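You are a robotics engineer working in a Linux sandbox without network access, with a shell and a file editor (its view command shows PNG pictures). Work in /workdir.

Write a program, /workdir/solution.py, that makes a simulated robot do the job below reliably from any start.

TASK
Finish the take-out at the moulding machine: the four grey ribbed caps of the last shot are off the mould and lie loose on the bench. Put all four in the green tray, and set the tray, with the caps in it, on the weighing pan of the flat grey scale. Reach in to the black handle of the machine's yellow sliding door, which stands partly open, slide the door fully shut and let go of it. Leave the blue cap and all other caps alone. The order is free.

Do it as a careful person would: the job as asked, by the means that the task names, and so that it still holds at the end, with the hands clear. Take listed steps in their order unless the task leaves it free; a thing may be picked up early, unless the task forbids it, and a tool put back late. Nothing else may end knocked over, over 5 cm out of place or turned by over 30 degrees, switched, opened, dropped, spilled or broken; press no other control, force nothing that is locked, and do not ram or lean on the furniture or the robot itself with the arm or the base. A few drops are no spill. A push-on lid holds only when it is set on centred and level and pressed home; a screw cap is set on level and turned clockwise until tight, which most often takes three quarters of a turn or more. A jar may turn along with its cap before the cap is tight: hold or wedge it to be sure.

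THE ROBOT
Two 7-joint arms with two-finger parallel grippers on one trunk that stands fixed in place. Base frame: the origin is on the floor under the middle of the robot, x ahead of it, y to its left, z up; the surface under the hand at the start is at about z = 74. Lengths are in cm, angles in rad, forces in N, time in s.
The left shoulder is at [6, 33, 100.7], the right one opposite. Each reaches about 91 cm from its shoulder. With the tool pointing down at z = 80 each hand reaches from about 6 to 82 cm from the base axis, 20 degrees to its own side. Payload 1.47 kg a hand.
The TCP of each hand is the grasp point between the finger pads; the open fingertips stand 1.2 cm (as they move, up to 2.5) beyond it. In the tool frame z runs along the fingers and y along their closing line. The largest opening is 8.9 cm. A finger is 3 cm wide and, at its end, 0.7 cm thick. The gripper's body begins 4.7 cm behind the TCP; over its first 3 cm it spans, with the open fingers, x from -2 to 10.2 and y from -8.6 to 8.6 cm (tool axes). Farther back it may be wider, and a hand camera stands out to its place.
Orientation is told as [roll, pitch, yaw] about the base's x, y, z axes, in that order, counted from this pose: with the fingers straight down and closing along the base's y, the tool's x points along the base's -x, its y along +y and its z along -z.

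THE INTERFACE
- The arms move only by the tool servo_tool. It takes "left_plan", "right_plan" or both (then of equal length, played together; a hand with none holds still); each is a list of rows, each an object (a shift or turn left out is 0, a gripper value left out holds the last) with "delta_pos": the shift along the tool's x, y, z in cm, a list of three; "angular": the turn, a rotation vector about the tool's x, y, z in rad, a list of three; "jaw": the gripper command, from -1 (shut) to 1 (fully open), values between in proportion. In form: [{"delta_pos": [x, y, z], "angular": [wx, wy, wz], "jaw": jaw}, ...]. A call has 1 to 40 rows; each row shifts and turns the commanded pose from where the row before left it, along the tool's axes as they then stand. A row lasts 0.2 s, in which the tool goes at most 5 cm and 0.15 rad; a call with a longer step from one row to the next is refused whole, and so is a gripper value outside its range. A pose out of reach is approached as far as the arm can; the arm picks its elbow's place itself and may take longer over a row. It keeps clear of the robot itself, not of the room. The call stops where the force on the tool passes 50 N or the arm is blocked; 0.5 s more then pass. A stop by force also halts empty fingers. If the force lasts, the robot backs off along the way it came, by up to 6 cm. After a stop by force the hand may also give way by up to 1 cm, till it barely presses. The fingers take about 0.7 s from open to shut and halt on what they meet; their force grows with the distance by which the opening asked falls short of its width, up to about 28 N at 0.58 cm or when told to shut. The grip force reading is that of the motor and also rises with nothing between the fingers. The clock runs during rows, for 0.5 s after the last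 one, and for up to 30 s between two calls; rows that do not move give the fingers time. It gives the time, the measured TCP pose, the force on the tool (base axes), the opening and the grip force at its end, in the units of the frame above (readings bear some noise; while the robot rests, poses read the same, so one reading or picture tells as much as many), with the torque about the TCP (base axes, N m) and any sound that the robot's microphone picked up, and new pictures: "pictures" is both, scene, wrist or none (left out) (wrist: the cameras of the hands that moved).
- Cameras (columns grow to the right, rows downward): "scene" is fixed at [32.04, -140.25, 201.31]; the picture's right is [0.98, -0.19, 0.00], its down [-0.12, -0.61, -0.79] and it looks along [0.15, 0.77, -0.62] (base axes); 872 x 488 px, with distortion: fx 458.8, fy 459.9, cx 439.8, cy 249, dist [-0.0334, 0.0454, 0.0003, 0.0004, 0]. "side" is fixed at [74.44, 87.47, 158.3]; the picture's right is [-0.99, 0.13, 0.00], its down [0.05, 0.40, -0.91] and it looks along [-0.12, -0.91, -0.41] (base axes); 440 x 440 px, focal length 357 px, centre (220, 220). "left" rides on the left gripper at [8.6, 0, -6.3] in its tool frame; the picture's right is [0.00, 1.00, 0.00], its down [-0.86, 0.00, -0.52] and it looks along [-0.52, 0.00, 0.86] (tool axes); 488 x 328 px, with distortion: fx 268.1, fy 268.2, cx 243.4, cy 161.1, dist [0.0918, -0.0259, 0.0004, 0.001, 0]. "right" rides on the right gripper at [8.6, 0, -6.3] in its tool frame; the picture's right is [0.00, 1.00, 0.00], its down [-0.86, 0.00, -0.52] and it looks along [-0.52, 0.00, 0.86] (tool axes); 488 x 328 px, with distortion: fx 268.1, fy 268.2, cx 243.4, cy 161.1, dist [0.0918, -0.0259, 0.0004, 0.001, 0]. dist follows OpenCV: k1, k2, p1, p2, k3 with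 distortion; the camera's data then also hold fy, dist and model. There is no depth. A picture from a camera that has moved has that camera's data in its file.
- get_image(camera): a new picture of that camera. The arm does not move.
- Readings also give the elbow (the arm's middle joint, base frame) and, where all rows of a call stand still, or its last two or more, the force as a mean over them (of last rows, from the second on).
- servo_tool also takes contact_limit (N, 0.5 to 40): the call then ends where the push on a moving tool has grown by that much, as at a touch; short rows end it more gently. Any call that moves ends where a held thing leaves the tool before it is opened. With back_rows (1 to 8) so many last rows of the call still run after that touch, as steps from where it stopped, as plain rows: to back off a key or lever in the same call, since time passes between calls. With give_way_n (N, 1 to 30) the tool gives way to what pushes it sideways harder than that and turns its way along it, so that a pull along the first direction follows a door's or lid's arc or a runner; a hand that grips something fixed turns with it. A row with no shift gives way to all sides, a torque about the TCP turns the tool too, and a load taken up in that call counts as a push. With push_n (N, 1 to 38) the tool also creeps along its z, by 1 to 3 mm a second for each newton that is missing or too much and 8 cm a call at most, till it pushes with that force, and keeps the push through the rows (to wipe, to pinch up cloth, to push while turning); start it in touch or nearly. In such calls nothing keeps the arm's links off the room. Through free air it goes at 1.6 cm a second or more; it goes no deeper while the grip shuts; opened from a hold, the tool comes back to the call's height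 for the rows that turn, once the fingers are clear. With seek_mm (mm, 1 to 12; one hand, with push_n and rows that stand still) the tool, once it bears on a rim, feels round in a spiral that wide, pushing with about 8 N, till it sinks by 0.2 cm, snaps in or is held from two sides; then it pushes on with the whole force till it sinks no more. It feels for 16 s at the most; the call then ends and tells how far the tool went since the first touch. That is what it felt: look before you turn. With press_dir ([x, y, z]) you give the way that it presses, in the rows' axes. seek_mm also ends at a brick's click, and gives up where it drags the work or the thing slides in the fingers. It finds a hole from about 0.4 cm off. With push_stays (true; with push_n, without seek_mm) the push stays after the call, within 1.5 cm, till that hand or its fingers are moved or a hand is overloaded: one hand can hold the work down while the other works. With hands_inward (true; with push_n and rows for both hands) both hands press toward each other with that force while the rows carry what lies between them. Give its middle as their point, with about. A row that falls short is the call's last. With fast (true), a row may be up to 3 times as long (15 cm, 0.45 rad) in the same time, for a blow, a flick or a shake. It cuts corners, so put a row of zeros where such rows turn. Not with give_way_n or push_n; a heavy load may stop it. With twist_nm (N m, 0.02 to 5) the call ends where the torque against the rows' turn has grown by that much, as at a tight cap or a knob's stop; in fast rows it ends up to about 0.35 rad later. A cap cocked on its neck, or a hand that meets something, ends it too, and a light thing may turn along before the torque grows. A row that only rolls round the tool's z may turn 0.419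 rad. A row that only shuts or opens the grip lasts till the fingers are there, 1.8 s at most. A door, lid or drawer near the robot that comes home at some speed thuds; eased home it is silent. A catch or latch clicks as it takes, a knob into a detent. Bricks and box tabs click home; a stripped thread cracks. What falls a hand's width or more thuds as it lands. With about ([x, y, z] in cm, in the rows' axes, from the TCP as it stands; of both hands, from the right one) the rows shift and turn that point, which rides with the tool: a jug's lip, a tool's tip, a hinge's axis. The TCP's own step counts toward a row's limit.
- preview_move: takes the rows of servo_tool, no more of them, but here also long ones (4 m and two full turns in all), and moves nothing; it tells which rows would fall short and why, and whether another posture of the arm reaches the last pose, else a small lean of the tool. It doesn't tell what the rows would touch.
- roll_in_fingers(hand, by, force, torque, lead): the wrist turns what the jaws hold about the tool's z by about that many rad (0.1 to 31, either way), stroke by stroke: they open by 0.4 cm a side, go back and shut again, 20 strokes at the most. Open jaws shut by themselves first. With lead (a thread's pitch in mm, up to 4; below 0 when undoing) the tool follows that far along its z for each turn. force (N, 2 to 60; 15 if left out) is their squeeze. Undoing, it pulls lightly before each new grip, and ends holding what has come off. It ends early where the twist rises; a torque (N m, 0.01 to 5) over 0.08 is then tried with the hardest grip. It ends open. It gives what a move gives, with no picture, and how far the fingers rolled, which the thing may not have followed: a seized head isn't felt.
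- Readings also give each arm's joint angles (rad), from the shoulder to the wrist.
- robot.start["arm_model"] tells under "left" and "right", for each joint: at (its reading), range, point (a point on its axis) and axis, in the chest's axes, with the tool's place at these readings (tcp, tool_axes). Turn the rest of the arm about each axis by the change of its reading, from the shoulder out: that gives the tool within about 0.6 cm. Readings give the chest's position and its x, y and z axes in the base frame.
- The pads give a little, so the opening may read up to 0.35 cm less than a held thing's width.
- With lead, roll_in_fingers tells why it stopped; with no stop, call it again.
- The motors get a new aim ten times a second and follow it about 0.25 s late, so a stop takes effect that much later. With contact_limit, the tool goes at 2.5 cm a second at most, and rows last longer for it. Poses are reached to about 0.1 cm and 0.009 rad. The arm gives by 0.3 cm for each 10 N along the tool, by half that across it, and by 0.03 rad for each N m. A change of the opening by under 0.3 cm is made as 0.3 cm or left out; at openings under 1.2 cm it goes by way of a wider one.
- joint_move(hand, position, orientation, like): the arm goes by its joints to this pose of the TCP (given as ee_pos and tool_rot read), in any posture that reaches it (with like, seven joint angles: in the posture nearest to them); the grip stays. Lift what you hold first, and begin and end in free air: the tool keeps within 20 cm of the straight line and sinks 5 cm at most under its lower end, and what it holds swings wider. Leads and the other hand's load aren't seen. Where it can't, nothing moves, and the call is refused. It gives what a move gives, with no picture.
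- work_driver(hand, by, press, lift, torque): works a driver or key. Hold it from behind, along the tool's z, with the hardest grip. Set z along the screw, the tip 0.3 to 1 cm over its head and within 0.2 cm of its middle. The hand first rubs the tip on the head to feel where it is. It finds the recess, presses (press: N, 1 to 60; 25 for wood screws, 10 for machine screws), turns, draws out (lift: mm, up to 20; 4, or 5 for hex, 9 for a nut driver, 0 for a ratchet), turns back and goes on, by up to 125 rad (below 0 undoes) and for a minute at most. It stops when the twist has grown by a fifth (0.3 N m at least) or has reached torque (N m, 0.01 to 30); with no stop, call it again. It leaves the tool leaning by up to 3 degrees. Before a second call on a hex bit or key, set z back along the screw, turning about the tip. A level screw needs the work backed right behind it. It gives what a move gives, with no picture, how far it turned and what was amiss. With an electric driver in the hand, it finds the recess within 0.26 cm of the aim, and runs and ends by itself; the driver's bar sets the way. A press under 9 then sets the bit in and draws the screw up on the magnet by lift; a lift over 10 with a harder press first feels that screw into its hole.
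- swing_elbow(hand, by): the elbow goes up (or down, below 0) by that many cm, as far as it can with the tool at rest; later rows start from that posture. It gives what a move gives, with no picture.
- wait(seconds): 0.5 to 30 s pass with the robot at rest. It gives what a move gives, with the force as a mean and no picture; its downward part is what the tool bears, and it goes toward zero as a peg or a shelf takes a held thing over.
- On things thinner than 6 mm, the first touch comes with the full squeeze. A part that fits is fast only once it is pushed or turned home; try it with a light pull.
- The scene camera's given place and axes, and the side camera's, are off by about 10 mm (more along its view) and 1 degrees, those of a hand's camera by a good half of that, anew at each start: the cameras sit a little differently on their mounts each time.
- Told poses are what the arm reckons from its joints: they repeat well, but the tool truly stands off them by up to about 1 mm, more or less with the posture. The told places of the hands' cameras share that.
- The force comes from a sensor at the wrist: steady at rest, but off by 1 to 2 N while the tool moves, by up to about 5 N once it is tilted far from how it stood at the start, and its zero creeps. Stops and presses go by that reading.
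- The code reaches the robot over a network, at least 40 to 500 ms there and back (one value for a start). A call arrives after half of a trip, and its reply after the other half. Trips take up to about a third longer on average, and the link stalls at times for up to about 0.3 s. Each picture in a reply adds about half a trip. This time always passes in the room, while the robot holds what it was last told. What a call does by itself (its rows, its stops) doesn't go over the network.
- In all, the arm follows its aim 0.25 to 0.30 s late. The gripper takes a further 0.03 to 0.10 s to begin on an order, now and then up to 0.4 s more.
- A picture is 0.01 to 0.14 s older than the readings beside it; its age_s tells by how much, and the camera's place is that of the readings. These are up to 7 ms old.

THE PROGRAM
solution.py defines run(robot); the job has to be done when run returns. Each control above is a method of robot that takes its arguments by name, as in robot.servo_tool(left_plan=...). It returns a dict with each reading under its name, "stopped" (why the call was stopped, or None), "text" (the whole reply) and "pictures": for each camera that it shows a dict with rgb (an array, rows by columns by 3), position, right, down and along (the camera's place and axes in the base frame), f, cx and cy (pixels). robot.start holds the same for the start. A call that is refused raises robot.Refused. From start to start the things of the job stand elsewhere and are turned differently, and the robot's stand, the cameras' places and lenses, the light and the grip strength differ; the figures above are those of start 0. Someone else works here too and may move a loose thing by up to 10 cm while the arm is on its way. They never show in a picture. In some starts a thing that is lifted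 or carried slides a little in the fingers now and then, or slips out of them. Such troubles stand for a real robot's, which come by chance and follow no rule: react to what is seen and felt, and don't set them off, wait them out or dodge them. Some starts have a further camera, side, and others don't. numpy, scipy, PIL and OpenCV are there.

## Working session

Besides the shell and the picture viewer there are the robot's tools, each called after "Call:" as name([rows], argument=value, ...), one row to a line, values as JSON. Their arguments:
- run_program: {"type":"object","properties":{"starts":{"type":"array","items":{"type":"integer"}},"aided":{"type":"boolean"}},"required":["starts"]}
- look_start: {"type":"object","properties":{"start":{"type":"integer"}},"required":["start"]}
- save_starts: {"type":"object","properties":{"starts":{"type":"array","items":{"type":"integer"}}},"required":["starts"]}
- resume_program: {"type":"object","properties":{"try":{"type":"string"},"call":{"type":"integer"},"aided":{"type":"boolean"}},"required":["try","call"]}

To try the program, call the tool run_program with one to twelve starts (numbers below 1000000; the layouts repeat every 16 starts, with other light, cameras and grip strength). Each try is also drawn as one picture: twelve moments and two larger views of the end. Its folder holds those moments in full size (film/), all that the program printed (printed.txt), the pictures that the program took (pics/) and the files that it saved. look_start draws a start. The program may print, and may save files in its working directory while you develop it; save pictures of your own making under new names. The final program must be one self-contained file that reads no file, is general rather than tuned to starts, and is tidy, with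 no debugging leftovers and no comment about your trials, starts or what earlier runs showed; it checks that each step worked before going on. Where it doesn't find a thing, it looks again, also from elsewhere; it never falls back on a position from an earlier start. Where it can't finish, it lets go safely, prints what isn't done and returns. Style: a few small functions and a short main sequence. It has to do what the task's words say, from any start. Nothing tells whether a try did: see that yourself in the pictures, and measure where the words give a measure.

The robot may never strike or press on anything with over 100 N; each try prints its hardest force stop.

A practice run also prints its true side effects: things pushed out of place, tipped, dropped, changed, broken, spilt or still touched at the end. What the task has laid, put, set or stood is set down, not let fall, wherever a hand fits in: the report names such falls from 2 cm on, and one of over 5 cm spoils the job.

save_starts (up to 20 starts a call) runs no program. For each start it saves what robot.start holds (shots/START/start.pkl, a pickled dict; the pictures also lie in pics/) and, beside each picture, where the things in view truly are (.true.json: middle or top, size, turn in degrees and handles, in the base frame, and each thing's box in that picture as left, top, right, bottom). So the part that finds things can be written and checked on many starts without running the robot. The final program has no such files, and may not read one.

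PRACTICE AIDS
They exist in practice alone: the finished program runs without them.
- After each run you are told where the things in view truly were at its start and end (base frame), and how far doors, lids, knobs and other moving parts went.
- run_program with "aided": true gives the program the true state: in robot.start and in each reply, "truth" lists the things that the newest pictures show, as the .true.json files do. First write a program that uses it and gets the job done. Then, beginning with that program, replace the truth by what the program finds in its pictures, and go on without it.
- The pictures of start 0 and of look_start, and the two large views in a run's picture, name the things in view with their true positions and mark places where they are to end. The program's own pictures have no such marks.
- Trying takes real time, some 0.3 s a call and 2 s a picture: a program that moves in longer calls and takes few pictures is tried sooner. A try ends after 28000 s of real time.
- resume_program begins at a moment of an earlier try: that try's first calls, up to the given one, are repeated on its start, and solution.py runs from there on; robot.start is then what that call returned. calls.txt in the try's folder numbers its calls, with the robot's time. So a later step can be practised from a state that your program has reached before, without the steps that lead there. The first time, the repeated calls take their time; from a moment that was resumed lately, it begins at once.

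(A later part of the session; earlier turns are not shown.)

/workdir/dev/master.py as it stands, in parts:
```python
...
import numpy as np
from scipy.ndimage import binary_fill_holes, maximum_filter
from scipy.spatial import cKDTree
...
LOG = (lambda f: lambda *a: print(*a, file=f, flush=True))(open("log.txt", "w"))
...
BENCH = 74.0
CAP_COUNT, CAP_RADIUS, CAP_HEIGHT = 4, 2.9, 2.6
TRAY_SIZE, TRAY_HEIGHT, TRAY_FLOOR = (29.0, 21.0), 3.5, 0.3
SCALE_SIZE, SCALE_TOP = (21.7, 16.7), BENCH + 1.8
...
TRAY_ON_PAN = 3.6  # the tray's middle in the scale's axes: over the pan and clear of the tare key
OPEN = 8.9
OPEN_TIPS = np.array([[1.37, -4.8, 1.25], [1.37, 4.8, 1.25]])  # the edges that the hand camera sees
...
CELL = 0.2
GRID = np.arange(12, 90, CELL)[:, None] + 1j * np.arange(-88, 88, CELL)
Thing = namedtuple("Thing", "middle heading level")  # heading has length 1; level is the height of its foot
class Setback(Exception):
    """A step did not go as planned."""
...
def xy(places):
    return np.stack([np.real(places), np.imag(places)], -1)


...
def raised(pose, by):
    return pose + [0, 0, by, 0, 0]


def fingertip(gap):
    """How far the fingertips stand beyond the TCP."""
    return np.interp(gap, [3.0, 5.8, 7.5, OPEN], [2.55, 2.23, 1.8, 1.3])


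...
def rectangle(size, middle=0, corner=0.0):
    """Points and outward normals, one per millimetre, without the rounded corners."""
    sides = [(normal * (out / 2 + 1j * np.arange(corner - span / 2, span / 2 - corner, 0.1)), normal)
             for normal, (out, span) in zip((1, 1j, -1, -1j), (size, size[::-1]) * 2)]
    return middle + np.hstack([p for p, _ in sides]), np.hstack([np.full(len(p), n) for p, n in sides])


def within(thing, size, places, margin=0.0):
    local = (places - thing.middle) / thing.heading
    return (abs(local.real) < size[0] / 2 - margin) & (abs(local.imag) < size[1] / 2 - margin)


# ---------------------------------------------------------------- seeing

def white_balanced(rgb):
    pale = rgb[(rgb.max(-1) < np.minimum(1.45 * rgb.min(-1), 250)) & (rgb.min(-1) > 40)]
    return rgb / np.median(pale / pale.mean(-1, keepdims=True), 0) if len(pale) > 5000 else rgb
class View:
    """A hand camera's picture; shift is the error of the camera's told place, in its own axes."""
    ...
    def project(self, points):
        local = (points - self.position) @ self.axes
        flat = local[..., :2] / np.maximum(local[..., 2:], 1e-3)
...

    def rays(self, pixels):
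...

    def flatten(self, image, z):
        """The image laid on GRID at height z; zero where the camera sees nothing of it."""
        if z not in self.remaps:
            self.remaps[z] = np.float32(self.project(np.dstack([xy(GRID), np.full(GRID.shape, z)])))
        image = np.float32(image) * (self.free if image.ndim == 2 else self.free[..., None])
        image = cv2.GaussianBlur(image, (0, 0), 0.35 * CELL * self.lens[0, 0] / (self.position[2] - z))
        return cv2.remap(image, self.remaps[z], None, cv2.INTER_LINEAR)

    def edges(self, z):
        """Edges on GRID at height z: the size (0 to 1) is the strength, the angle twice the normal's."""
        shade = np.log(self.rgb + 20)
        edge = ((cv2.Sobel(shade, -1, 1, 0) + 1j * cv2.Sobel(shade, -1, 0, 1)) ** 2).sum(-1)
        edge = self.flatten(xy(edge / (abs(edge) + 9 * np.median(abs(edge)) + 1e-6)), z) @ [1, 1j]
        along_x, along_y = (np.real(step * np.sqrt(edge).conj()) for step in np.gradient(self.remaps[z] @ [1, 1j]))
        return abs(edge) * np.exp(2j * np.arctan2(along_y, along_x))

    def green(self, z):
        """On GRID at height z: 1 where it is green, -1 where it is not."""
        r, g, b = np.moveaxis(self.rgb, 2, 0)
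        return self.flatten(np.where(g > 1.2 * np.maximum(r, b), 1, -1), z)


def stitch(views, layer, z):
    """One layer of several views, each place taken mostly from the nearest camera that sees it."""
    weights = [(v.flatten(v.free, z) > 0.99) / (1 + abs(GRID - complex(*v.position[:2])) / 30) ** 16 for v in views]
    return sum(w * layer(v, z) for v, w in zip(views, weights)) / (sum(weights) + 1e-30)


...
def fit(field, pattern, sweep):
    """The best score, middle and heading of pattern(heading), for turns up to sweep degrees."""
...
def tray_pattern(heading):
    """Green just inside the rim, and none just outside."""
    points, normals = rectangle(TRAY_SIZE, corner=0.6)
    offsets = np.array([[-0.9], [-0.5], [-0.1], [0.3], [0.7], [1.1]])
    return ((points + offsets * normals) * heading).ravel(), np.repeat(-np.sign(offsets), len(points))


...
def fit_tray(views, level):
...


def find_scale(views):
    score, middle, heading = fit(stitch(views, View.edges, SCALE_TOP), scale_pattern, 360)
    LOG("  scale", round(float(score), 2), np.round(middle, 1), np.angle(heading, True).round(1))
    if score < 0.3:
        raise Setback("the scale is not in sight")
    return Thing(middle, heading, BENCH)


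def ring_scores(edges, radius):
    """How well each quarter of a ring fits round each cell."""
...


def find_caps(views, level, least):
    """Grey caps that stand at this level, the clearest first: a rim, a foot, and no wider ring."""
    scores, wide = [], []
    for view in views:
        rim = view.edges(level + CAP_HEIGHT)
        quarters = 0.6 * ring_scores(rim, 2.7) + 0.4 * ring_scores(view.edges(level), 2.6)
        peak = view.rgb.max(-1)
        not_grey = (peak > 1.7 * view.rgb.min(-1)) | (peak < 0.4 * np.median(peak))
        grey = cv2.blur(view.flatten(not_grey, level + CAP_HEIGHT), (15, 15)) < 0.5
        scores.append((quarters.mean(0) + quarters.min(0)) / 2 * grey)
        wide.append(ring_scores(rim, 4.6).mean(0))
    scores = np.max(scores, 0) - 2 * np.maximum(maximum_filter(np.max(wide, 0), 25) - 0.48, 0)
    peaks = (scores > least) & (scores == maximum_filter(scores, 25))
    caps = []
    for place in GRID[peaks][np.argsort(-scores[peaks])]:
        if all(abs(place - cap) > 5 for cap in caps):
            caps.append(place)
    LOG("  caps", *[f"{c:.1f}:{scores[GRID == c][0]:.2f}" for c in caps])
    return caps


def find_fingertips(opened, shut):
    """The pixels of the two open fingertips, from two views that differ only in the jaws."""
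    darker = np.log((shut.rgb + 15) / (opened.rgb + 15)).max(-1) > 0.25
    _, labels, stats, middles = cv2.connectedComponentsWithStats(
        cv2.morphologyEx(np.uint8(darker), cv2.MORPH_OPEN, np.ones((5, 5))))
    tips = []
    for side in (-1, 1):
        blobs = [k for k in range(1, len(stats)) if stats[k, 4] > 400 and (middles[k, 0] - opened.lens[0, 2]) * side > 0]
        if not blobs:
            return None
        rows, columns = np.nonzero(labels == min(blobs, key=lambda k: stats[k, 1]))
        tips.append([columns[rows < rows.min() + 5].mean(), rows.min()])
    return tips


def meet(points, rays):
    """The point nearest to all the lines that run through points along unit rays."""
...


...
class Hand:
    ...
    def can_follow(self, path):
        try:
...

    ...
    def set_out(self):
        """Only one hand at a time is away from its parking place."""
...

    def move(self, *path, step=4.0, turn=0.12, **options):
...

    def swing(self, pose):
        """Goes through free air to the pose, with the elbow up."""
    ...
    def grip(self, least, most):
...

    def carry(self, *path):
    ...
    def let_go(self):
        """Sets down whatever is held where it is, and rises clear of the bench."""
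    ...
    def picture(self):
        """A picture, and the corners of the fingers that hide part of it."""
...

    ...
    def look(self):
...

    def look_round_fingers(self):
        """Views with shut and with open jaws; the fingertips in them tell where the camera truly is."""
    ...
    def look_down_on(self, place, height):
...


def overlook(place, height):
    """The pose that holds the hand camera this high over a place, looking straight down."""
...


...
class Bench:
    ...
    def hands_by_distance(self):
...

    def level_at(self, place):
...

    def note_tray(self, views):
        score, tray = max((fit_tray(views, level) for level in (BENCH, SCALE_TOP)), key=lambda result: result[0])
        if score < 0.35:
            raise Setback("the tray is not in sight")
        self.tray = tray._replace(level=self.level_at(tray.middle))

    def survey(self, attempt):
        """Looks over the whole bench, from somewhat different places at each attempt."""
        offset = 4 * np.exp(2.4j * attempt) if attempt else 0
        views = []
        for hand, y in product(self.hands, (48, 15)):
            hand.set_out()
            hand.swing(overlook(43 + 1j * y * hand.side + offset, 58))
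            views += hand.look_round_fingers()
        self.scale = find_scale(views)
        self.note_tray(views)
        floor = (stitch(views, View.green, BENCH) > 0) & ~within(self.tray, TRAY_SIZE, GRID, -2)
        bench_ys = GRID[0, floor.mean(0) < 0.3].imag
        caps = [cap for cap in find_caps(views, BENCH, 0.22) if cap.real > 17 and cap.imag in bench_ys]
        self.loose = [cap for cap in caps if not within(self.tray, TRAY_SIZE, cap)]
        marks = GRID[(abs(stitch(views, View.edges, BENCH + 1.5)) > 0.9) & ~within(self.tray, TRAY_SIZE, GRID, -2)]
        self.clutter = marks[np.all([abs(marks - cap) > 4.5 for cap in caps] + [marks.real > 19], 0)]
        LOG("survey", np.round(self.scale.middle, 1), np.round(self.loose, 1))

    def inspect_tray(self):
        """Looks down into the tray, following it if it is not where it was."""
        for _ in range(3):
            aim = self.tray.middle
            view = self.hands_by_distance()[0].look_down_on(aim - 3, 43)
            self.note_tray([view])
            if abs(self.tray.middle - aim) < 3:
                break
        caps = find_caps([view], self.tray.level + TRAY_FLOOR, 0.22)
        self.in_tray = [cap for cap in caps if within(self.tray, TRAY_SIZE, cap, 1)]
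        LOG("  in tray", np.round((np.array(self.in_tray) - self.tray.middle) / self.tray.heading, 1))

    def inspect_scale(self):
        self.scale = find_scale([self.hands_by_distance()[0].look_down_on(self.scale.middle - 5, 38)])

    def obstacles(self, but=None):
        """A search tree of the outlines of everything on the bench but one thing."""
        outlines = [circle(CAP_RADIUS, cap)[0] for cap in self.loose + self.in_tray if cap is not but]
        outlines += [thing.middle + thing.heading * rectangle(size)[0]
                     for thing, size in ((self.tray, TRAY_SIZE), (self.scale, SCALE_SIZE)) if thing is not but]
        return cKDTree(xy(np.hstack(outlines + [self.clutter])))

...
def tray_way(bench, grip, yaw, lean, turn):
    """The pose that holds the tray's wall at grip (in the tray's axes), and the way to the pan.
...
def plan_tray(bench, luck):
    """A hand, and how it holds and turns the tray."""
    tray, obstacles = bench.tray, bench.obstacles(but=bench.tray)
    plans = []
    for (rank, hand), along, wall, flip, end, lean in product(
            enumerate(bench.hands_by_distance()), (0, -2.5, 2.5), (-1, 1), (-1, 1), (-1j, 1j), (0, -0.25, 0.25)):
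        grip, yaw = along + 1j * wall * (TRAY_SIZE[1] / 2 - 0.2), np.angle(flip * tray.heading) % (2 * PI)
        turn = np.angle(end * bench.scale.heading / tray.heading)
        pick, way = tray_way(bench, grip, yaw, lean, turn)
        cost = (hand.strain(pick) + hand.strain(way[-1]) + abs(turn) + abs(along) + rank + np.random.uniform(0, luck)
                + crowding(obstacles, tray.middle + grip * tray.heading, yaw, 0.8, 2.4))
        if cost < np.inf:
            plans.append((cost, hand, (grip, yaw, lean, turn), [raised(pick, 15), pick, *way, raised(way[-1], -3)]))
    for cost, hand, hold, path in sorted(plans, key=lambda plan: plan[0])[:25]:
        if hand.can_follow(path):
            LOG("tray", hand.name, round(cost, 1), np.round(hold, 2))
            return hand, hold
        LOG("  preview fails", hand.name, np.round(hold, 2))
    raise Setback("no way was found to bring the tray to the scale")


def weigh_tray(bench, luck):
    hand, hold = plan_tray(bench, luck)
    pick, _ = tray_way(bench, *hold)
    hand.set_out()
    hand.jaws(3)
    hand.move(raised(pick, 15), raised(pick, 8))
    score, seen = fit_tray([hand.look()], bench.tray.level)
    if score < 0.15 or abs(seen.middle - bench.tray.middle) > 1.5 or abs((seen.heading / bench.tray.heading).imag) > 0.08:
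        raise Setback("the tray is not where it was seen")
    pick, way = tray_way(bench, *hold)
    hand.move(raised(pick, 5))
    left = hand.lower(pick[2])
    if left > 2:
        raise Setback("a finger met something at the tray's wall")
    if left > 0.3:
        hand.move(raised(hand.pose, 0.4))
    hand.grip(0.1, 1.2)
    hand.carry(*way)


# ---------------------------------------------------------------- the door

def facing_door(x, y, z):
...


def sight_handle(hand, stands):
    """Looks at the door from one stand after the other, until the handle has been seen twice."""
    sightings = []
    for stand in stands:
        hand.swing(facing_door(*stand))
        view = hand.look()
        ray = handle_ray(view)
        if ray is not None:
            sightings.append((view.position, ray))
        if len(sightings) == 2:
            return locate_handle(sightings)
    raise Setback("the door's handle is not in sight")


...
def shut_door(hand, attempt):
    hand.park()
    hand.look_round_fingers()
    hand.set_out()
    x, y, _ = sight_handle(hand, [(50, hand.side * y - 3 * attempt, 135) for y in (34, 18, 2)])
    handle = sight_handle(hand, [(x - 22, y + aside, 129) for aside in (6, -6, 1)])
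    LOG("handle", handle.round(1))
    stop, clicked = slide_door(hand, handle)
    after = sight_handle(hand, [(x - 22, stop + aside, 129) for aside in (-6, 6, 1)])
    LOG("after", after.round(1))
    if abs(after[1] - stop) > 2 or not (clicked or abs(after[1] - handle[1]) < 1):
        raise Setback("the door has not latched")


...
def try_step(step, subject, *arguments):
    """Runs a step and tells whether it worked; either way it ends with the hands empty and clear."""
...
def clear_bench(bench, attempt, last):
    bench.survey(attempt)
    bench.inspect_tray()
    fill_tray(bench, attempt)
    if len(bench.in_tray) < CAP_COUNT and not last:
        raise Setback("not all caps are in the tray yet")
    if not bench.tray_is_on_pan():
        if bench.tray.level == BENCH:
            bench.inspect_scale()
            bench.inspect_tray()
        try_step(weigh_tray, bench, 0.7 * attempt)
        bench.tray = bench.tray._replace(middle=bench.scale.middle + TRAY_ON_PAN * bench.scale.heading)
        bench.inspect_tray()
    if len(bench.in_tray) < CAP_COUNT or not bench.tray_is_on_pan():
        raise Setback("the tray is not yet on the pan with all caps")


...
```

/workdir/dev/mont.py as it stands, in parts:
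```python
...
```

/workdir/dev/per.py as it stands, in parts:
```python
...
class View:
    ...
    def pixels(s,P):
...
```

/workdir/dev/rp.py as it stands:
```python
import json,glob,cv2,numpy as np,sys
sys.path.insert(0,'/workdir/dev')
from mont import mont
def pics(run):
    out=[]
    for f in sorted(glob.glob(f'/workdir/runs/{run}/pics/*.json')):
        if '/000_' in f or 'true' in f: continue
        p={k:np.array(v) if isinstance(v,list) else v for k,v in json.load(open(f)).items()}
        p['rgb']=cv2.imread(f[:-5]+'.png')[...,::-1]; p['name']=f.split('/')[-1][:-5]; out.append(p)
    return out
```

View /workdir/dev/z1.png

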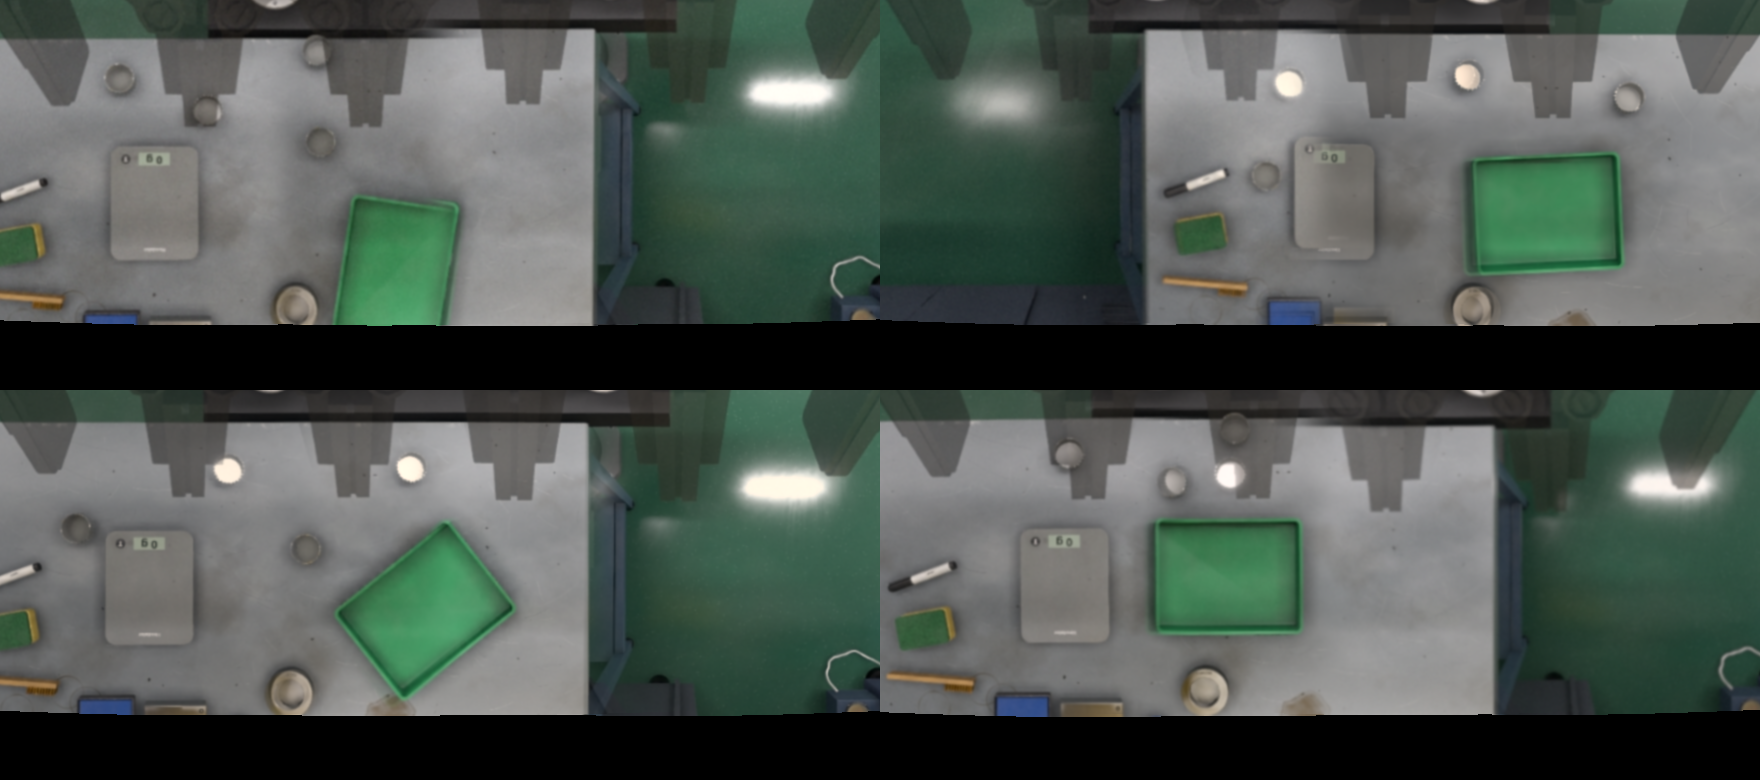

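View /workdir/start0/pics/000_scene.png

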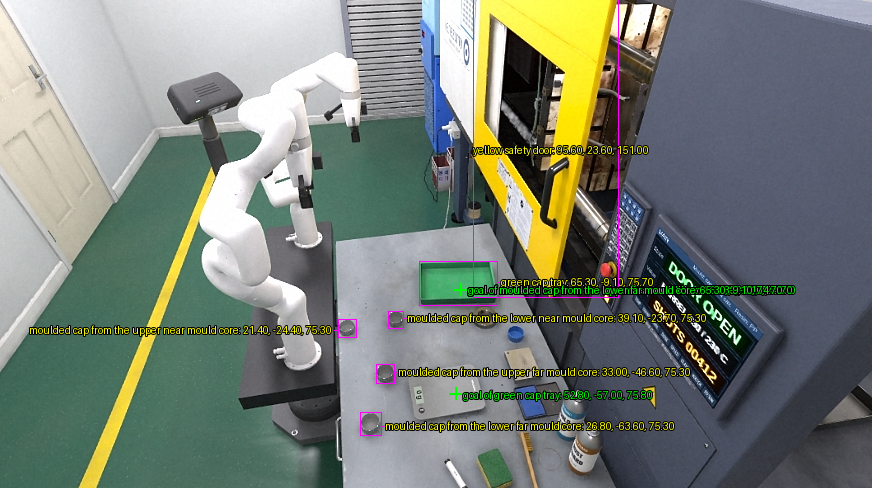

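```bash
cd /workdir/dev && python3 - <<'EOF'
s=open('master.py').read()
def rep(a,b):
    global s
    assert s.count(a)==1,(s.count(a),a)
    s=s.replace(a,b)
rep('''    def flatten(self, image, z):
        """The image laid on GRID at height z; zero where the camera sees nothing of it."""
        if z not in self.remaps:
            self.remaps[z] = np.float32(self.project(np.dstack([xy(GRID), np.full(GRID.shape, z)])))
        image = np.float32(image) * (self.free if image.ndim == 2 else self.free[..., None])
        image = cv2.GaussianBlur(image, (0, 0), 0.35 * CELL * self.lens[0, 0] / (self.position[2] - z))
        return cv2.remap(image, self.remaps[z], None, cv2.INTER_LINEAR)
''','''    def pixels(self, z):
        """Where the cells of GRID at height z lie in the picture."""
        if z not in self.remaps:
            self.remaps[z] = np.float32(self.project(np.dstack([xy(GRID), np.full(GRID.shape, z)])))
        return self.remaps[z]

    def frames(self, z, radius):
        """The cells of GRID at height z that lie in the picture with all that is within the radius."""
        inside = ((self.pixels(z) > 0) & (self.pixels(z) < self.free.shape[::-1])).all(-1)
        return depth(inside) > radius

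    def flatten(self, image, z):
        """The image laid on GRID at height z; zero where the camera sees nothing of it."""
        image = np.float32(image) * (self.free if image.ndim == 2 else self.free[..., None])
        image = cv2.GaussianBlur(image, (0, 0), 0.35 * CELL * self.lens[0, 0] / (self.position[2] - z))
        return cv2.remap(image, self.pixels(z), None, cv2.INTER_LINEAR)
''')
rep("np.gradient(self.remaps[z] @ [1, 1j])","np.gradient(self.pixels(z) @ [1, 1j])")
rep('''        return self.flatten(np.where(g > 1.2 * np.maximum(r, b), 1, -1), z)
''','''        return self.flatten(np.where(g > 1.2 * np.maximum(r, b), 1, -1), z)

    def grey(self, z):
        """On GRID at height z: -1 where it is green, blue or dark, 1 elsewhere."""
        r, g, b = np.moveaxis(self.rgb, 2, 0)
        return self.flatten(np.where((np.maximum(g, b) < 1.35 * r) & (g > 0.4 * np.median(g)), 1, -1), z)
''')
rep('''

# ---------------------------------------------------------------- seeing
''','''

def depth(region):
    """For each cell of GRID, how far inside the region it lies."""
    return CELL * cv2.distanceTransform(np.uint8(region), cv2.DIST_L2, cv2.DIST_MASK_PRECISE)


def peaks(scores, least):
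    """The places on GRID where the scores peak, the highest first and a cap's width apart."""
    tops = (scores > least) & (scores == maximum_filter(scores, 15))
    places = []
    for place in GRID[tops][np.argsort(-scores[tops])]:
        if all(abs(place - other) > 4.6 for other in places):
            places.append(place)
    LOG("  peaks", *[f"{c:.1f}:{scores[GRID == c][0]:.2f}" for c in places])
    return places


# ---------------------------------------------------------------- seeing
''')
rep('''    offsets = np.array([[-0.9], [-0.5], [-0.1], [0.3], [0.7], [1.1]])
''','''    offsets = np.array([[-2.2], [-1.5], [-0.9], [-0.5], [-0.1], [0.3], [0.7], [1.1], [1.7], [2.4]])
''')
rep('''def find_scale(views):
    score, middle, heading = fit(stitch(views, View.edges, SCALE_TOP), scale_pattern, 360)
    LOG("  scale", round(float(score), 2), np.round(middle, 1), np.angle(heading, True).round(1))
    if score < 0.3:
        raise Setback("the scale is not in sight")
    return Thing(middle, heading, BENCH)
''','''def find_tray(views):
    """The tray, on the bench or on the scale."""
    score, tray = max((fit_tray(views, level) for level in (BENCH, SCALE_TOP)), key=lambda result: result[0])
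    if score < 0.35:
        raise Setback("the tray is not in sight")
    return tray


def tray_misfit(view, tray):
    """The share of the tray's outline in view along which the green does not end where it should."""
    points, normals = rectangle(TRAY_SIZE, corner=1.5)
    cells = [xy((tray.middle + (points + by * normals) * tray.heading - GRID[0, 0]) / CELL) for by in (-1.3, 1.5)]
    inner, outer = (map_coordinates(view.green(tray.level + TRAY_HEIGHT), at.T, order=1) for at in cells)
    LOG("  misfit", np.sum((inner < -0.5) | (outer > 0.5)), np.sum((abs(inner) > 0.5) | (abs(outer) > 0.5)))
    return np.sum((inner < -0.5) | (outer > 0.5)) / (np.sum((abs(inner) > 0.5) | (abs(outer) > 0.5)) + 1)


def find_scale(views, tray):
    """The scale, or None if too little of it shows."""
    edges = stitch(views, View.edges, SCALE_TOP) * ~within(tray, TRAY_SIZE, GRID, -1.2)
    score, middle, heading = fit(edges, scale_pattern, 360)
    LOG("  scale", round(float(score), 2), np.round(middle, 1), np.angle(heading, True).round(1))
    return Thing(middle, heading, BENCH) if score > 0.45 else None
''')
rep("import binary_fill_holes, maximum_filter","import binary_fill_holes, map_coordinates, maximum_filter")
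a=s.index('        peak = view.rgb.max(-1)\n'); b=s.index('def find_fingertips')
s=s[:a]+'''        grey = cv2.blur(view.grey(level + CAP_HEIGHT), (15, 15)) > -0.2
        scores.append((quarters.mean(0) + quarters.min(0)) / 2 * grey * view.frames(level + CAP_HEIGHT, 4.6))
        wide.append(ring_scores(rim, 4.6).mean(0))
    return peaks(np.max(scores, 0) - 2 * np.maximum(maximum_filter(np.max(wide, 0), 25) - 0.48, 0), least)


def find_caps_in(tray, view):
    """The caps in the tray, which are the round gaps in its green."""
    return peaks(depth((view.green(tray.level + CAP_HEIGHT) < 0) & within(tray, TRAY_SIZE, GRID, 0.6)), 1.7)


'''+s[b:]
a=s.index('    def note_tray(self, views):'); b=s.index('    def obstacles(self')
s=s[:a]+'''    def survey(self, attempt):
        """Looks over the whole bench, from somewhat different places at each attempt."""
        offset = 5 * np.exp(2.4j * attempt) if attempt else 0
        views = []
        for hand, y in product(self.hands, (48, 15)):
            hand.set_out()
            hand.swing(overlook(43 + 1j * y * hand.side + offset, 58))
            views += hand.look_round_fingers()
        self.tray = find_tray(views)
        self.scale = find_scale(views, self.tray) or self.scale
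        if not self.scale:
            raise Setback("the scale is not in sight")
        beside_tray = ~within(self.tray, TRAY_SIZE, GRID, -2)
        bench_ys = GRID[0, (stitch(views, View.grey, BENCH) * beside_tray).sum(0) > 0].imag
        caps = [cap for cap in find_caps(views, BENCH, 0.25) if cap.real > 17 and cap.imag in bench_ys]
        self.loose = [cap for cap in caps if not within(self.tray, TRAY_SIZE, cap)]
        marks = GRID[(abs(stitch(views, View.edges, BENCH + 1.5)) > 0.9) & beside_tray]
        self.clutter = marks[np.all([abs(marks - cap) > 4.5 for cap in caps] + [marks.real > 19], 0)]
        LOG("survey", np.round(self.scale.middle, 1), np.round(self.loose, 1))

    def inspect_tray(self):
        """Looks down into the tray, following it if it is not where it was."""
        for _ in range(3):
            aim = self.tray.middle
            view = self.hands_by_distance()[0].look_down_on(aim - 3, 43)
            tray = find_tray([view])
            self.tray = tray._replace(level=self.level_at(tray.middle))
            if abs(tray.middle - aim) < 3:
                break
        self.in_tray = find_caps_in(tray, view)
        LOG("  in tray", np.round((np.array(self.in_tray) - self.tray.middle) / self.tray.heading, 1))

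    def inspect_scale(self):
        view = self.hands_by_distance()[0].look_down_on(self.scale.middle - 5, 38)
        self.scale = find_scale([view], self.tray) or self.scale

'''+s[b:]
rep('''    score, seen = fit_tray([hand.look()], bench.tray.level)
    if score < 0.15 or abs(seen.middle - bench.tray.middle) > 1.5 or abs((seen.heading / bench.tray.heading).imag) > 0.08:
        raise Setback("the tray is not where it was seen")
    pick, way = tray_way(bench, *hold)
    hand.move(raised(pick, 5))
''','''    if tray_misfit(hand.look(), bench.tray) > 0.3 + 0.1 * luck:
        raise Setback("the tray is not where it was seen")
    hand.move(raised(pick, 5))
''')
rep('''    hand, hold = plan_tray(bench, luck)
    pick, _ = tray_way(bench, *hold)
''','''    hand, pick, way = plan_tray(bench, luck)
''')
rep('''    hand.grip(0.1, 1.2)
    hand.carry(*way)
''','''    hand.grip(0.1, 1.2)
    hand.carry(*way)
    hand.let_go()
    bench.tray = bench.tray._replace(middle=bench.scale.middle + TRAY_ON_PAN * bench.scale.heading)
''')
rep('''            plans.append((cost, hand, (grip, yaw, lean, turn), [raised(pick, 15), pick, *way, raised(way[-1], -3)]))
    for cost, hand, hold, path in sorted(plans, key=lambda plan: plan[0])[:25]:
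        if hand.can_follow(path):
            LOG("tray", hand.name, round(cost, 1), np.round(hold, 2))
            return hand, hold
        LOG("  preview fails", hand.name, np.round(hold, 2))
''','''            plans.append((cost, hand, pick, way))
    for cost, hand, pick, way in sorted(plans, key=lambda plan: plan[0])[:25]:
        if hand.can_follow([raised(pick, 15), pick, *way, raised(way[-1], -3)]):
            LOG("tray", hand.name, round(cost, 1), pick.round(2), way[-1].round(2))
            return hand, pick, way
        LOG("  preview fails", hand.name, pick.round(2), way[-1].round(2))
''')
rep('''"""A hand, and how it holds and turns the tray."""''','''"""A hand, the pose in which it takes the tray up, and its way to the pan."""''')
rep('''        if bench.tray.level == BENCH:
            bench.inspect_scale()
            bench.inspect_tray()
        try_step(weigh_tray, bench, 0.7 * attempt)
        bench.tray = bench.tray._replace(middle=bench.scale.middle + TRAY_ON_PAN * bench.scale.heading)
        bench.inspect_tray()
''','''        bench.inspect_scale()
        bench.inspect_tray()
        weigh_tray(bench, 0.7 * attempt)
        bench.inspect_tray()
''')
rep('''        hand.swing(facing_door(*stand))
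        view = hand.look()''','''        hand.move(facing_door(*stand))
        view = hand.look()''')
rep('''    raise Setback("the door's handle is not in sight")''','''    raise Setback(f"the {hand.name} hand does not see the door's handle")''')
rep('''    x, y, _ = sight_handle(hand, [(50, hand.side * y - 3 * attempt, 135) for y in (34, 18, 2)])
''','''    stands = [(50, hand.side * y - 3 * attempt, 135) for y in (34, 18, 2)]
    hand.swing(facing_door(*stands[0]))
    x, y, _ = sight_handle(hand, stands)
''')
open('master.py','w').write(s)
EOF
cat > t14.py <<'EOF'
from rp import *; import master; from master import *
from multiprocessing import Pool
import re
def fingers(p,gap):
    axes=np.stack([p['right'],p['down'],p['along']],1)
    C=np.array([[0,1,0],[-.856,0,-.517],[-.517,0,.856]]).T
    T=axes@C.T; tcp=p['position']-T@[8.6,0,-6.3]
    tip=fingertip(gap)+.2
    f=np.array([[x,gap/2+y,z] for x in(-1.5,1.5) for y,z in((-.1,tip),(.8,tip),(-.1,-4),(2.2,-4))])
    return [tcp+f*[1,s,1]@T.T for s in(-1,1)]
def mk(p,gap,shift=np.zeros(3)): return View(p,shift,fingers(p,gap))
def surveys(run):
    P=[p for p in pics(run) if abs(p['position'][2]-132)<.7 and p['along'][2]<-.9]
    out=[];i=0
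    while i+8<=len(P):
        Q=P[i:i+8]
        if ['left' in q['name'] for q in Q]==[True]*4+[False]*4 and abs(Q[0]['position'][1]-Q[2]['position'][1])>20: out.append(Q); i+=8
        else: i+=2
    return out
def cal(Q):
    sh=[]
    for a,b in zip(Q[::2],Q[1::2]):
        s,o=View(a,np.zeros(3)),View(b,np.zeros(3)); t=find_fingertips(o,s)
        axes=o.axes; C=np.array([[0,1,0],[-.856,0,-.517],[-.517,0,.856]]).T; T=axes@C.T; tcp=b['position']-T@[8.6,0,-6.3]
        if t and abs(t[0][1]-t[1][1])<15: sh.append((meet(tcp+OPEN_TIPS@T.T,o.rays(t))-o.position)@o.axes)
    return np.median(sh,0) if sh else np.zeros(3)
def job(s):
    out=[]
    master.LOG=lambda *a: out.append(' '.join(map(str,a)))
    for Q in surveys(f'010_start{s}')[:4]:
        sl,sr=cal(Q[:4]),cal(Q[4:])
        V=[mk(q,(0,OPEN)[k%2],sl if k<4 else sr) for k,q in enumerate(Q)]
        out.append(f'== {s} {Q[0]["name"]}')
        t=find_tray(V); find_scale(V,t)
        bt=~within(t,TRAY_SIZE,GRID,-2); ys=GRID[0,(stitch(V,View.grey,BENCH)*bt).sum(0)>0].imag
        out.append(f'  ys {ys.min():.0f} {ys.max():.0f} n={len(ys)*.2:.0f}')
        find_caps(V,BENCH,.18)
    return '\n'.join(out)
if __name__=='__main__':
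    with Pool(4) as p: print('\n'.join(p.map(job,(0,2,3,5,7,11,12,20))))
EOF
nproc; time python3 t14.py
```

```text
2multiprocessing.pool.RemoteTraceback: 
"""
Traceback (most recent call last):
  File "/workdir/dev/t14.py", line 34, in job
    t=find_tray(V); find_scale(V,t)
  File "/workdir/dev/master.py", line 211, in find_tray
    raise Setback("the tray is not in sight")
master.Setback: the tray is not in sight
"""

The above exception was the direct cause of the following exception:

Traceback (most recent call last):
  File "/workdir/dev/t14.py", line 40, in <module>
    with Pool(4) as p: print('\n'.join(p.map(job,(0,2,3,5,7,11,12,20))))
                                       ~~~~~^^^^^^^^^^^^^^^^^^^^^^^^^^
master.Setback: the tray is not in sight

real	1m52.242s
user	3m21.771s
sys	0m3.263s
```

```bash
cd /workdir/dev && python3 - <<'EOF'
s=open('t14.py').read()
s=s.replace("        t=find_tray(V); find_scale(V,t)\n","        try: t=find_tray(V)\n        except Setback as e: out.append('XXX'); continue\n        find_scale(V,t)\n").replace("Pool(4)","Pool(2)").replace("[:4]:","[:3]:")
open('t14.py','w').write(s)
EOF
time python3 t14.py
```

```text
== 0 068_left
  tray 0.57 (65.4-9.2j) 171.0 74.0
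  tray 0.54 (65.2-9.2j) 171.5 75.8
  scale 0.71 (51.6-56.8j) 0.0
  ys -88 37 n=120
  peaks 33.8-46.6j:0.77 21.4-23.2j:0.65 38.8-22.4j:0.54 27.8-63.2j:0.52 39.0+44.2j:0.24 33.0+33.6j:0.21 31.2+63.6j:0.20
== 0 202_left
  tray 0.57 (63.8-12.6j) 160.0 74.0
  tray 0.57 (63.4-12.6j) 160.0 75.8
  scale 0.71 (51.8-56.8j) 0.0
  ys -88 31 n=119
  peaks 59.2-5.2j:0.58 55.8-14.2j:0.58 31.6+34.0j:0.22 28.6+65.8j:0.20
== 2 069_left
  tray 0.91 (48.6-14.8j) 90.0 74.0
  tray 0.84 (48.6-14.6j) 90.0 75.8
  scale 0.69 (50.8-46.8j) 0.0
  ys -85 40 n=125
  peaks 33.0-16.0j:0.76 33.6-36.6j:0.73 21.0-21.0j:0.65 33.8+48.6j:0.63 21.2-43.6j:0.51 30.8+64.0j:0.25 30.4+75.6j:0.19
== 2 203_left
  tray 0.89 (48.6-14.8j) 90.0 74.0
  tray 0.82 (48.4-15j) 91.0 75.8
  scale 0.72 (50.8-46.8j) 0.0
  ys -85 40 n=125
  peaks 31.6+50.4j:0.80 44.4-8.0j:0.68 53.4-7.8j:0.64 53.2-23.0j:0.59 44.2-22.8j:0.51 28.2+66.4j:0.26 28.2+78.0j:0.21
== 2 261_left
  tray 0.92 (48.6-14.8j) 89.5 74.0
  tray 0.91 (48.6-14.6j) 90.0 75.8
  scale 0.69 (50.8-46.8j) 0.0
  ys -85 40 n=125
  peaks 44.4-8.0j:0.70 53.6-7.8j:0.65 53.4-22.6j:0.63 44.0-22.6j:0.61 34.4+46.2j:0.42 31.0+41.6j:0.25 31.0+60.4j:0.24 30.6+71.0j:0.21
== 3 068_left
  tray 0.89 (45-15j) 177.5 74.0
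  tray 0.85 (44.8-14.8j) 177.5 75.8
  scale 0.74 (50.8-52.4j) 0.0
  ys -88 33 n=121
  peaks 23.6-16.2j:0.66 27.4-47.8j:0.63 35.8+5.6j:0.59 15.8+37.4j:0.52 47.2-39.0j:0.46 33.4+48.0j:0.22
== 3 197_left
  tray 0.88 (45-15j) 178.0 74.0
  tray 0.84 (45-14.8j) 177.5 75.8
  scale 0.72 (50.8-52.4j) -0.5
  ys -88 36 n=124
  peaks 52.6-11.0j:0.64 37.4-10.0j:0.55 52.2-20.4j:0.53 37.0-19.4j:0.52 31.0+51.2j:0.42 28.4+38.2j:0.21 41.2-52.8j:0.19 28.0+67.0j:0.18
== 3 251_left
  tray 0.84 (45-15j) 177.5 74.0
  tray 0.8 (45.2-15j) 177.5 75.8
  scale 0.7 (50.8-52.4j) 0.0
  ys -88 33 n=122
  peaks 52.8-10.8j:0.66 37.8-10.2j:0.59 52.2-19.8j:0.57 16.2+33.2j:0.55 54.4-24.2j:0.48 37.0-19.4j:0.45 30.2+62.2j:0.23 41.2-52.6j:0.21 30.6+44.2j:0.18
== 5 047_left
  tray 0.84 (51+28.6j) 83.5 74.0
  tray 0.87 (50.8+28.8j) 84.5 75.8
  scale 0.65 (51+3j) 0.0
  ys -36 88 n=124
  peaks 31.0+55.2j:0.80 27.0+29.2j:0.75 28.4+39.0j:0.67 35.2-1.6j:0.66 42.8+9.2j:0.21
== 7 068_left
  tray 0.78 (63.4-0.4j) 127.5 74.0
  tray 0.79 (62.8-0.4j) 127.5 75.8
  scale 0.74 (51.4-52j) 1.0
  ys -88 36 n=124
  peaks 33.0-11.2j:0.86 26.6-29.2j:0.77 24.2-45.8j:0.61 41.2-35.6j:0.47 33.4+48.8j:0.29 39.0+45.6j:0.28 30.6+63.2j:0.21 42.0-51.2j:0.19 30.4+36.2j:0.18 30.4+74.4j:0.18
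== 7 187_left
  tray 0.67 (55-52.6j) 91.5 74.0
  tray 0.86 (55-51.8j) 91.0 75.8
  scale 0.36 (59.6-76j) 180.0
  ys -88 36 n=124
  peaks 31.2+50.6j:0.73 51.2-45.4j:0.60 60.6-45.2j:0.57 51.4-59.4j:0.54 41.2-35.8j:0.53 43.0-57.8j:0.29 37.6+47.2j:0.26 28.2+37.4j:0.25 42.6-46.4j:0.23 28.0+76.6j:0.20 28.0+66.4j:0.18
== 11 047_left
  tray 0.85 (53.2+44.6j) 92.5 74.0
  tray 0.88 (53+44.6j) 92.5 75.8
  scale 0.64 (51.4+3j) -0.5
  ys -36 88 n=124
  peaks 27.6+29.0j:0.75 29.2-6.4j:0.65 31.8+61.0j:0.63 47.2-11.2j:0.45 43.0+8.6j:0.19
== 11 166_left
  tray 0.8 (55.4+3j) 91.0 74.0
  tray 0.88 (55+3j) 89.5 75.8
  scale 0.36 (58-26.8j) 176.5
  ys -46 88 n=124
  peaks 51.4+9.6j:0.61 61.8+9.6j:0.55 52.2-6.6j:0.48 47.4-11.4j:0.35 43.0+8.6j:0.30 43.0-2.8j:0.29 43.0+3.2j:0.26
== 11 223_left
  tray 0.79 (55.2+3.2j) 89.5 74.0
  tray 0.89 (55.2+3j) 90.0 75.8
  scale 0.31 (60.8-24j) 86.0
  ys -36 88 n=124
  peaks 51.6+8.8j:0.66 60.6+10.0j:0.60 51.6-5.2j:0.53 47.4-11.4j:0.36 43.0-2.8j:0.25 43.0+8.4j:0.25 42.2+3.2j:0.20 50.4-29.0j:0.19
== 12 068_left
  tray 0.86 (55.2-2.4j) 128.0 74.0
  tray 0.89 (54.6-2.6j) 127.0 75.8
  scale 0.8 (51.4-57.4j) 0.0
  ys -88 30 n=119
  peaks 28.2-5.6j:0.76 28.4-42.2j:0.74 43.8-26.0j:0.59 39.4-72.0j:0.41 39.6+43.6j:0.27 31.6+62.4j:0.23 42.8-51.6j:0.19 31.4+33.4j:0.19
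== 12 187_left
  tray 0.66 (55-57.2j) 90.0 74.0
  tray 0.83 (55.4-57.4j) 91.0 75.8
  scale 0.38 (57.2-82.2j) 3.5
  ys -88 30 n=118
  peaks 51.2-52.0j:0.60 61.0-66.0j:0.59 39.8-71.0j:0.52 51.6-66.4j:0.50 42.8-63.0j:0.28 32.2+33.2j:0.28 42.8-51.6j:0.26 29.0+64.8j:0.23 42.8-57.0j:0.21 38.2+46.4j:0.21 29.0+75.0j:0.20 29.0+47.4j:0.18
== 12 255_left
  tray 0.45 (72.8-49j) 87.0 74.0
  tray 0.46 (72.2-48.6j) 87.5 75.8
  scale 0.71 (51.4-57.4j) 0.0
  ys -88 30 n=119
  peaks 70.4-41.6j:0.59 39.8-71.0j:0.50 68.4-57.2j:0.36 40.0+41.0j:0.29 32.2+58.8j:0.21 31.8+40.6j:0.21 31.8+68.8j:0.19 43.0-51.6j:0.19 31.8+31.0j:0.18
== 20 066_left
  tray 0.86 (48.8-19.4j) 91.0 74.0
  tray 0.86 (48.6-19.6j) 90.0 75.8
  scale 0.8 (50.8-51.2j) 1.0
  ys -88 36 n=124
  peaks 30.8-29.6j:0.76 29.8-18.0j:0.69 25.6-50.4j:0.69 20.6-17.6j:0.64 39.4+46.0j:0.20 34.0+50.4j:0.19 30.4+47.4j:0.18
== 20 203_left
  tray 0.86 (48.8-19.2j) 90.0 74.0
  tray 0.85 (48.6-19.4j) 90.0 75.8
  scale 0.8 (50.8-51.2j) 1.0
  ys -88 36 n=124
  peaks 44.2-26.6j:0.67 31.2+51.2j:0.64 53.2-26.0j:0.60 44.2-11.4j:0.53 52.8-11.4j:0.53 29.0+38.2j:0.23 28.2+66.8j:0.21
== 20 266_left
  tray 0.89 (48.8-19.4j) 90.0 74.0
  tray 0.84 (48.6-19.2j) 89.5 75.8
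  scale 0.79 (50.8-51.4j) 0.5
  ys -88 36 n=124
  peaks 53.4-26.4j:0.65 44.2-26.2j:0.57 44.0-11.8j:0.56 52.8-11.6j:0.56 31.2+60.8j:0.20 30.8+43.6j:0.19
real	1m25.922s
user	2m33.276s
sys	0m1.897s
```

```bash
cd /workdir/dev && python3 mont.py 4 0.8 ../runs/010_start2/pics/{069,071,072,203,205,206}_left.png 2>/dev/null || ls ../runs/010_start2/pics | grep png | tr '\n' ' '
```

```text
000_left.png 000_right.png 000_scene.png 000_side.png 005_left.png 007_left.png 014_left.png 018_left.png 021_left.png 024_right.png 026_right.png 033_right.png 037_right.png 041_right.png 044_right.png 058_right.png 062_right.png 069_left.png 072_left.png 076_left.png 079_left.png 086_right.png 088_right.png 093_right.png 096_right.png 101_right.png 106_right.png 119_right.png 124_right.png 137_right.png 142_right.png 155_right.png 159_right.png 172_right.png 177_right.png 181_right.png 186_right.png 192_right.png 196_right.png 203_left.png 205_left.png 210_left.png 212_left.png 218_right.png 220_right.png 225_right.png 227_right.png 231_right.png 236_right.png 240_right.png 244_right.png 251_right.png 255_right.png 261_left.png 263_left.png 268_left.png 270_left.png 276_right.png 278_right.png 283_right.png 285_right.png 289_right.png 293_right.png 298_right.png 302_right.png 308_right.png 313_right.png 319_left.png 321_left.png 325_left.png 327_left.png 334_right.png 336_right.png 340_right.png 342_right.png 347_right.png 351_right.png 355_right.png 359_right.png 366_right.png 370_right.png 376_left.png 378_left.png 382_left.png 384_left.png 391_right.png 393_right.png 397_right.png 399_right.png 403_right.png 408_right.png 412_right.png 416_right.png 422_right.png 426_right.png 433_left.png 435_left.png 439_left.png 441_left.png 447_right.png 449_right.png 453_right.png 456_right.png 460_right.png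 464_right.png 468_right.png 472_right.png 479_right.png 483_right.png 489_left.png 491_left.png 495_left.png 497_left.png 504_right.png 506_right.png 510_right.png 512_right.png 516_right.png 520_right.png 524_right.png 529_right.png 535_right.png 539_right.png 
```

```bash
cd /workdir/dev && python3 mont.py 4 0.8 ../runs/010_start2/pics/{069,072,203,205}_left.png
```

```text
(no output)
```

View /workdir/dev/z1.png

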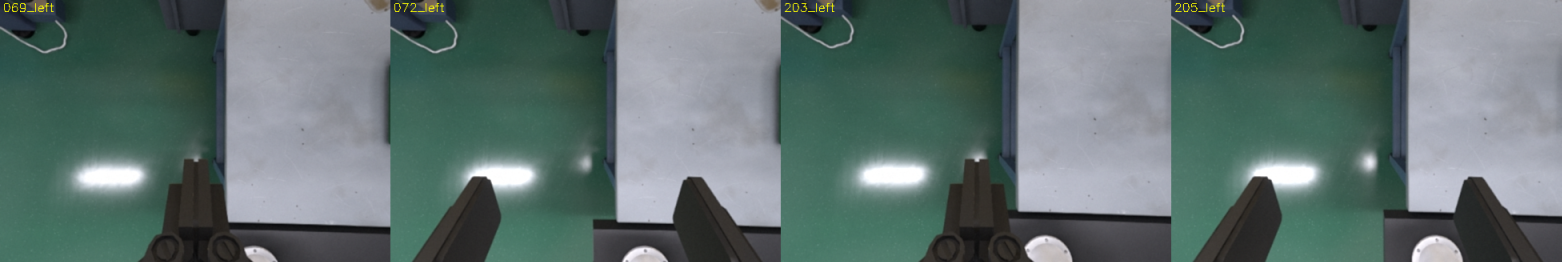

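```bash
cd /workdir/dev && python3 - <<'EOF'
s=open('master.py').read()
def rep(a,b):
    global s
    assert s.count(a)==1,(s.count(a),a)
    s=s.replace(a,b)
rep('''        caps = [cap for cap in find_caps(views, BENCH, 0.25) if cap.real > 17 and cap.imag in bench_ys]
        self.loose = [cap for cap in caps if not within(self.tray, TRAY_SIZE, cap)]
''','''        caps = [cap for level, least in ((SCALE_TOP, 0.42), (BENCH, 0.25)) for cap in find_caps(views, level, least)
                if self.level_at(cap) == level and cap.real > 17 and cap.imag in bench_ys]
        self.loose = [cap for cap in caps if not within(self.tray, TRAY_SIZE, cap)]
''')
open('master.py','w').write(s)
EOF
cat > t15.py <<'EOF'
from t14 import *
def job(s):
    out=[]
    master.LOG=lambda *a: None
    Q=surveys(f'010_start{s}')[0]; sh={'left':cal(Q[:4]),'right':cal(Q[4:])}
    tray=None; line=f'== {s} '
    for p in pics(f'010_start{s}')[:75]:
        z=p['position'][2]; c=sh[p['name'].split('_')[1]]
        if abs(z-117)<.5 and p['along'][2]<-.95:
            v=mk(p,OPEN,c)
            try: tray=find_tray([v]); line+=f' [{len(find_caps_in(tray,v))}{"" if abs(tray.middle-3-complex(*p["position"][:2]))<3 else "?"}]'
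            except Setback: line+=' [-]'
        elif z<95 and tray:
            if z>90.6:
                v=mk(p,3,c)
                line+=f' misfit({z:.1f})='+'/'.join(f'{tray_misfit(v,tray._replace(middle=tray.middle+d*tray.heading)):.2f}' for d in (0,.6j,3j,4,-4))
            else:
                r=[]; master.LOG=lambda *a: r.append(a); find_caps([mk(p,8.2,c)],BENCH,.18); master.LOG=lambda *a: None
                line+=f' cap({z:.1f})'+str(r[0][1:3])
    return line
if __name__=='__main__':
    with Pool(2) as p: print('\n'.join(p.map(job,(0,2,3,5,7,11,12,20))))
EOF
time python3 t15.py
```

```text
== 0  [0] cap(89.5)('33.0-46.6j:0.45',) [1] cap(87.4)('21.2-24.2j:0.42',) [2] cap(89.5)('39.2-23.6j:0.48',) [3] misfit(91.7)=0.00/0.00/0.00/0.00/0.00 [4] [4] misfit(91.7)=0.00/0.00/0.61/0.34/0.37 [-] [4] [4] misfit(91.7)=0.25/0.24/0.80/0.09/0.19 [4]
== 2  [0] cap(89.5)('33.2-16.0j:0.47',) [1] cap(89.4)('33.8-36.8j:0.44',) [2] cap(89.5)('21.0-21.0j:0.45',) [3] cap(87.4)('21.0-43.8j:0.42',) [4] [4] misfit(91.6)=0.21/0.11/0.59/0.57/0.31 [2?] [4] [4] [4] misfit(91.6)=0.00/0.00/0.61/0.36/0.02 [2?] [4] [4] [4] misfit(91.6)=0.00/0.00/0.63/0.01/0.34 [2?] [4] [4] [4] misfit(91.6)=0.23/0.11/0.57/0.59/0.33
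== 3  [0] cap(89.5)('22.8-15.4j:0.45',) [1] cap(89.6)('27.4-47.8j:0.50',) [2] cap(89.4)('35.0+7.4j:0.55',) [3] cap(89.5)('47.2-38.4j:0.53',) [4] [4] misfit(91.6)=0.00/0.00/0.65/0.36/0.39 [-] [4] [4] misfit(91.7)=0.00/0.00/0.66/0.30/0.39 [-] [4] [4] misfit(91.6)=0.00/0.00/0.62/0.34/0.40 [-] [4] [4] misfit(91.7)=0.00/0.00/0.66/0.36/0.39 [-]
== 5  [0] cap(89.4)('30.8+55.0j:0.58',) [1] cap(89.5)('26.8+29.0j:0.53', '29.0+36.4j:0.21') [2] cap(89.5)('28.2+39.0j:0.54',) [3] cap(89.5)('35.0-1.2j:0.56',) [4] [4] misfit(91.6)=0.00/0.00/0.59/0.25/0.35 [4]
== 7  [0] cap(89.4)('32.8-11.0j:0.49',) [1] cap(89.4)('26.4-28.6j:0.46',) [2] misfit(91.9)=0.00/0.00/0.00/0.00/0.00 [3] [3] misfit(91.6)=0.00/0.00/0.46/0.10/0.35 [3] [3] cap(89.5)('41.2-35.6j:0.26',) [4] misfit(93.4)=0.00/0.00/0.58/0.10/0.35 [4]
== 11  [0] cap(89.4)('27.0+29.4j:0.57',) [1] cap(89.5)('29.4-6.4j:0.59',) [2] cap(89.5)('31.2+61.6j:0.60',) [3] [3] misfit(91.7)=0.00/0.00/0.57/0.22/0.37 [3] [3] cap(89.5)() [3] cap(89.4)() [3] [3] cap(89.5)() [3] cap(89.5)('50.2+9.4j:0.29',) [3] [3] cap(89.4)() [3] cap(89.4)('50.2-5.2j:0.30',) [3] cap(89.5)('50.0+9.8j:0.28',) [3]
== 12  [0] cap(89.5)('27.8-5.2j:0.59',) [1] cap(89.5)('28.2-41.6j:0.56',) [2] cap(89.5)('43.4-25.6j:0.54',) [3] [3] misfit(91.6)=0.00/0.00/0.59/0.24/0.39 [3] [3] cap(89.5)('39.6-71.0j:0.53',) [2?] [3] misfit(91.7)=0.00/0.00/0.00/0.00/0.00 [3] [3] misfit(91.7)=0.00/0.00/0.00/0.00/0.00 [3?] [3]
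== 20  [0] cap(89.6)('31.0-29.8j:0.52',) [1] cap(89.5)('29.4-18.6j:0.54', '21.2-17.8j:0.34') [2] cap(89.7)('25.8-50.8j:0.49',) [3] cap(89.5)('21.0-17.8j:0.53',) [4] [4] misfit(91.8)=0.08/0.03/0.65/0.36/0.47 [2?] [4?] [4] [4] [4] misfit(91.7)=0.07/0.03/0.65/0.31/0.46 [3?] [4?] [4] [4] [4] misfit(91.6)=0.21/0.11/0.51/0.59/0.40 [2?] [4?] [4] [4]
real	0m53.155s
user	1m30.217s
sys	0m2.188s
```

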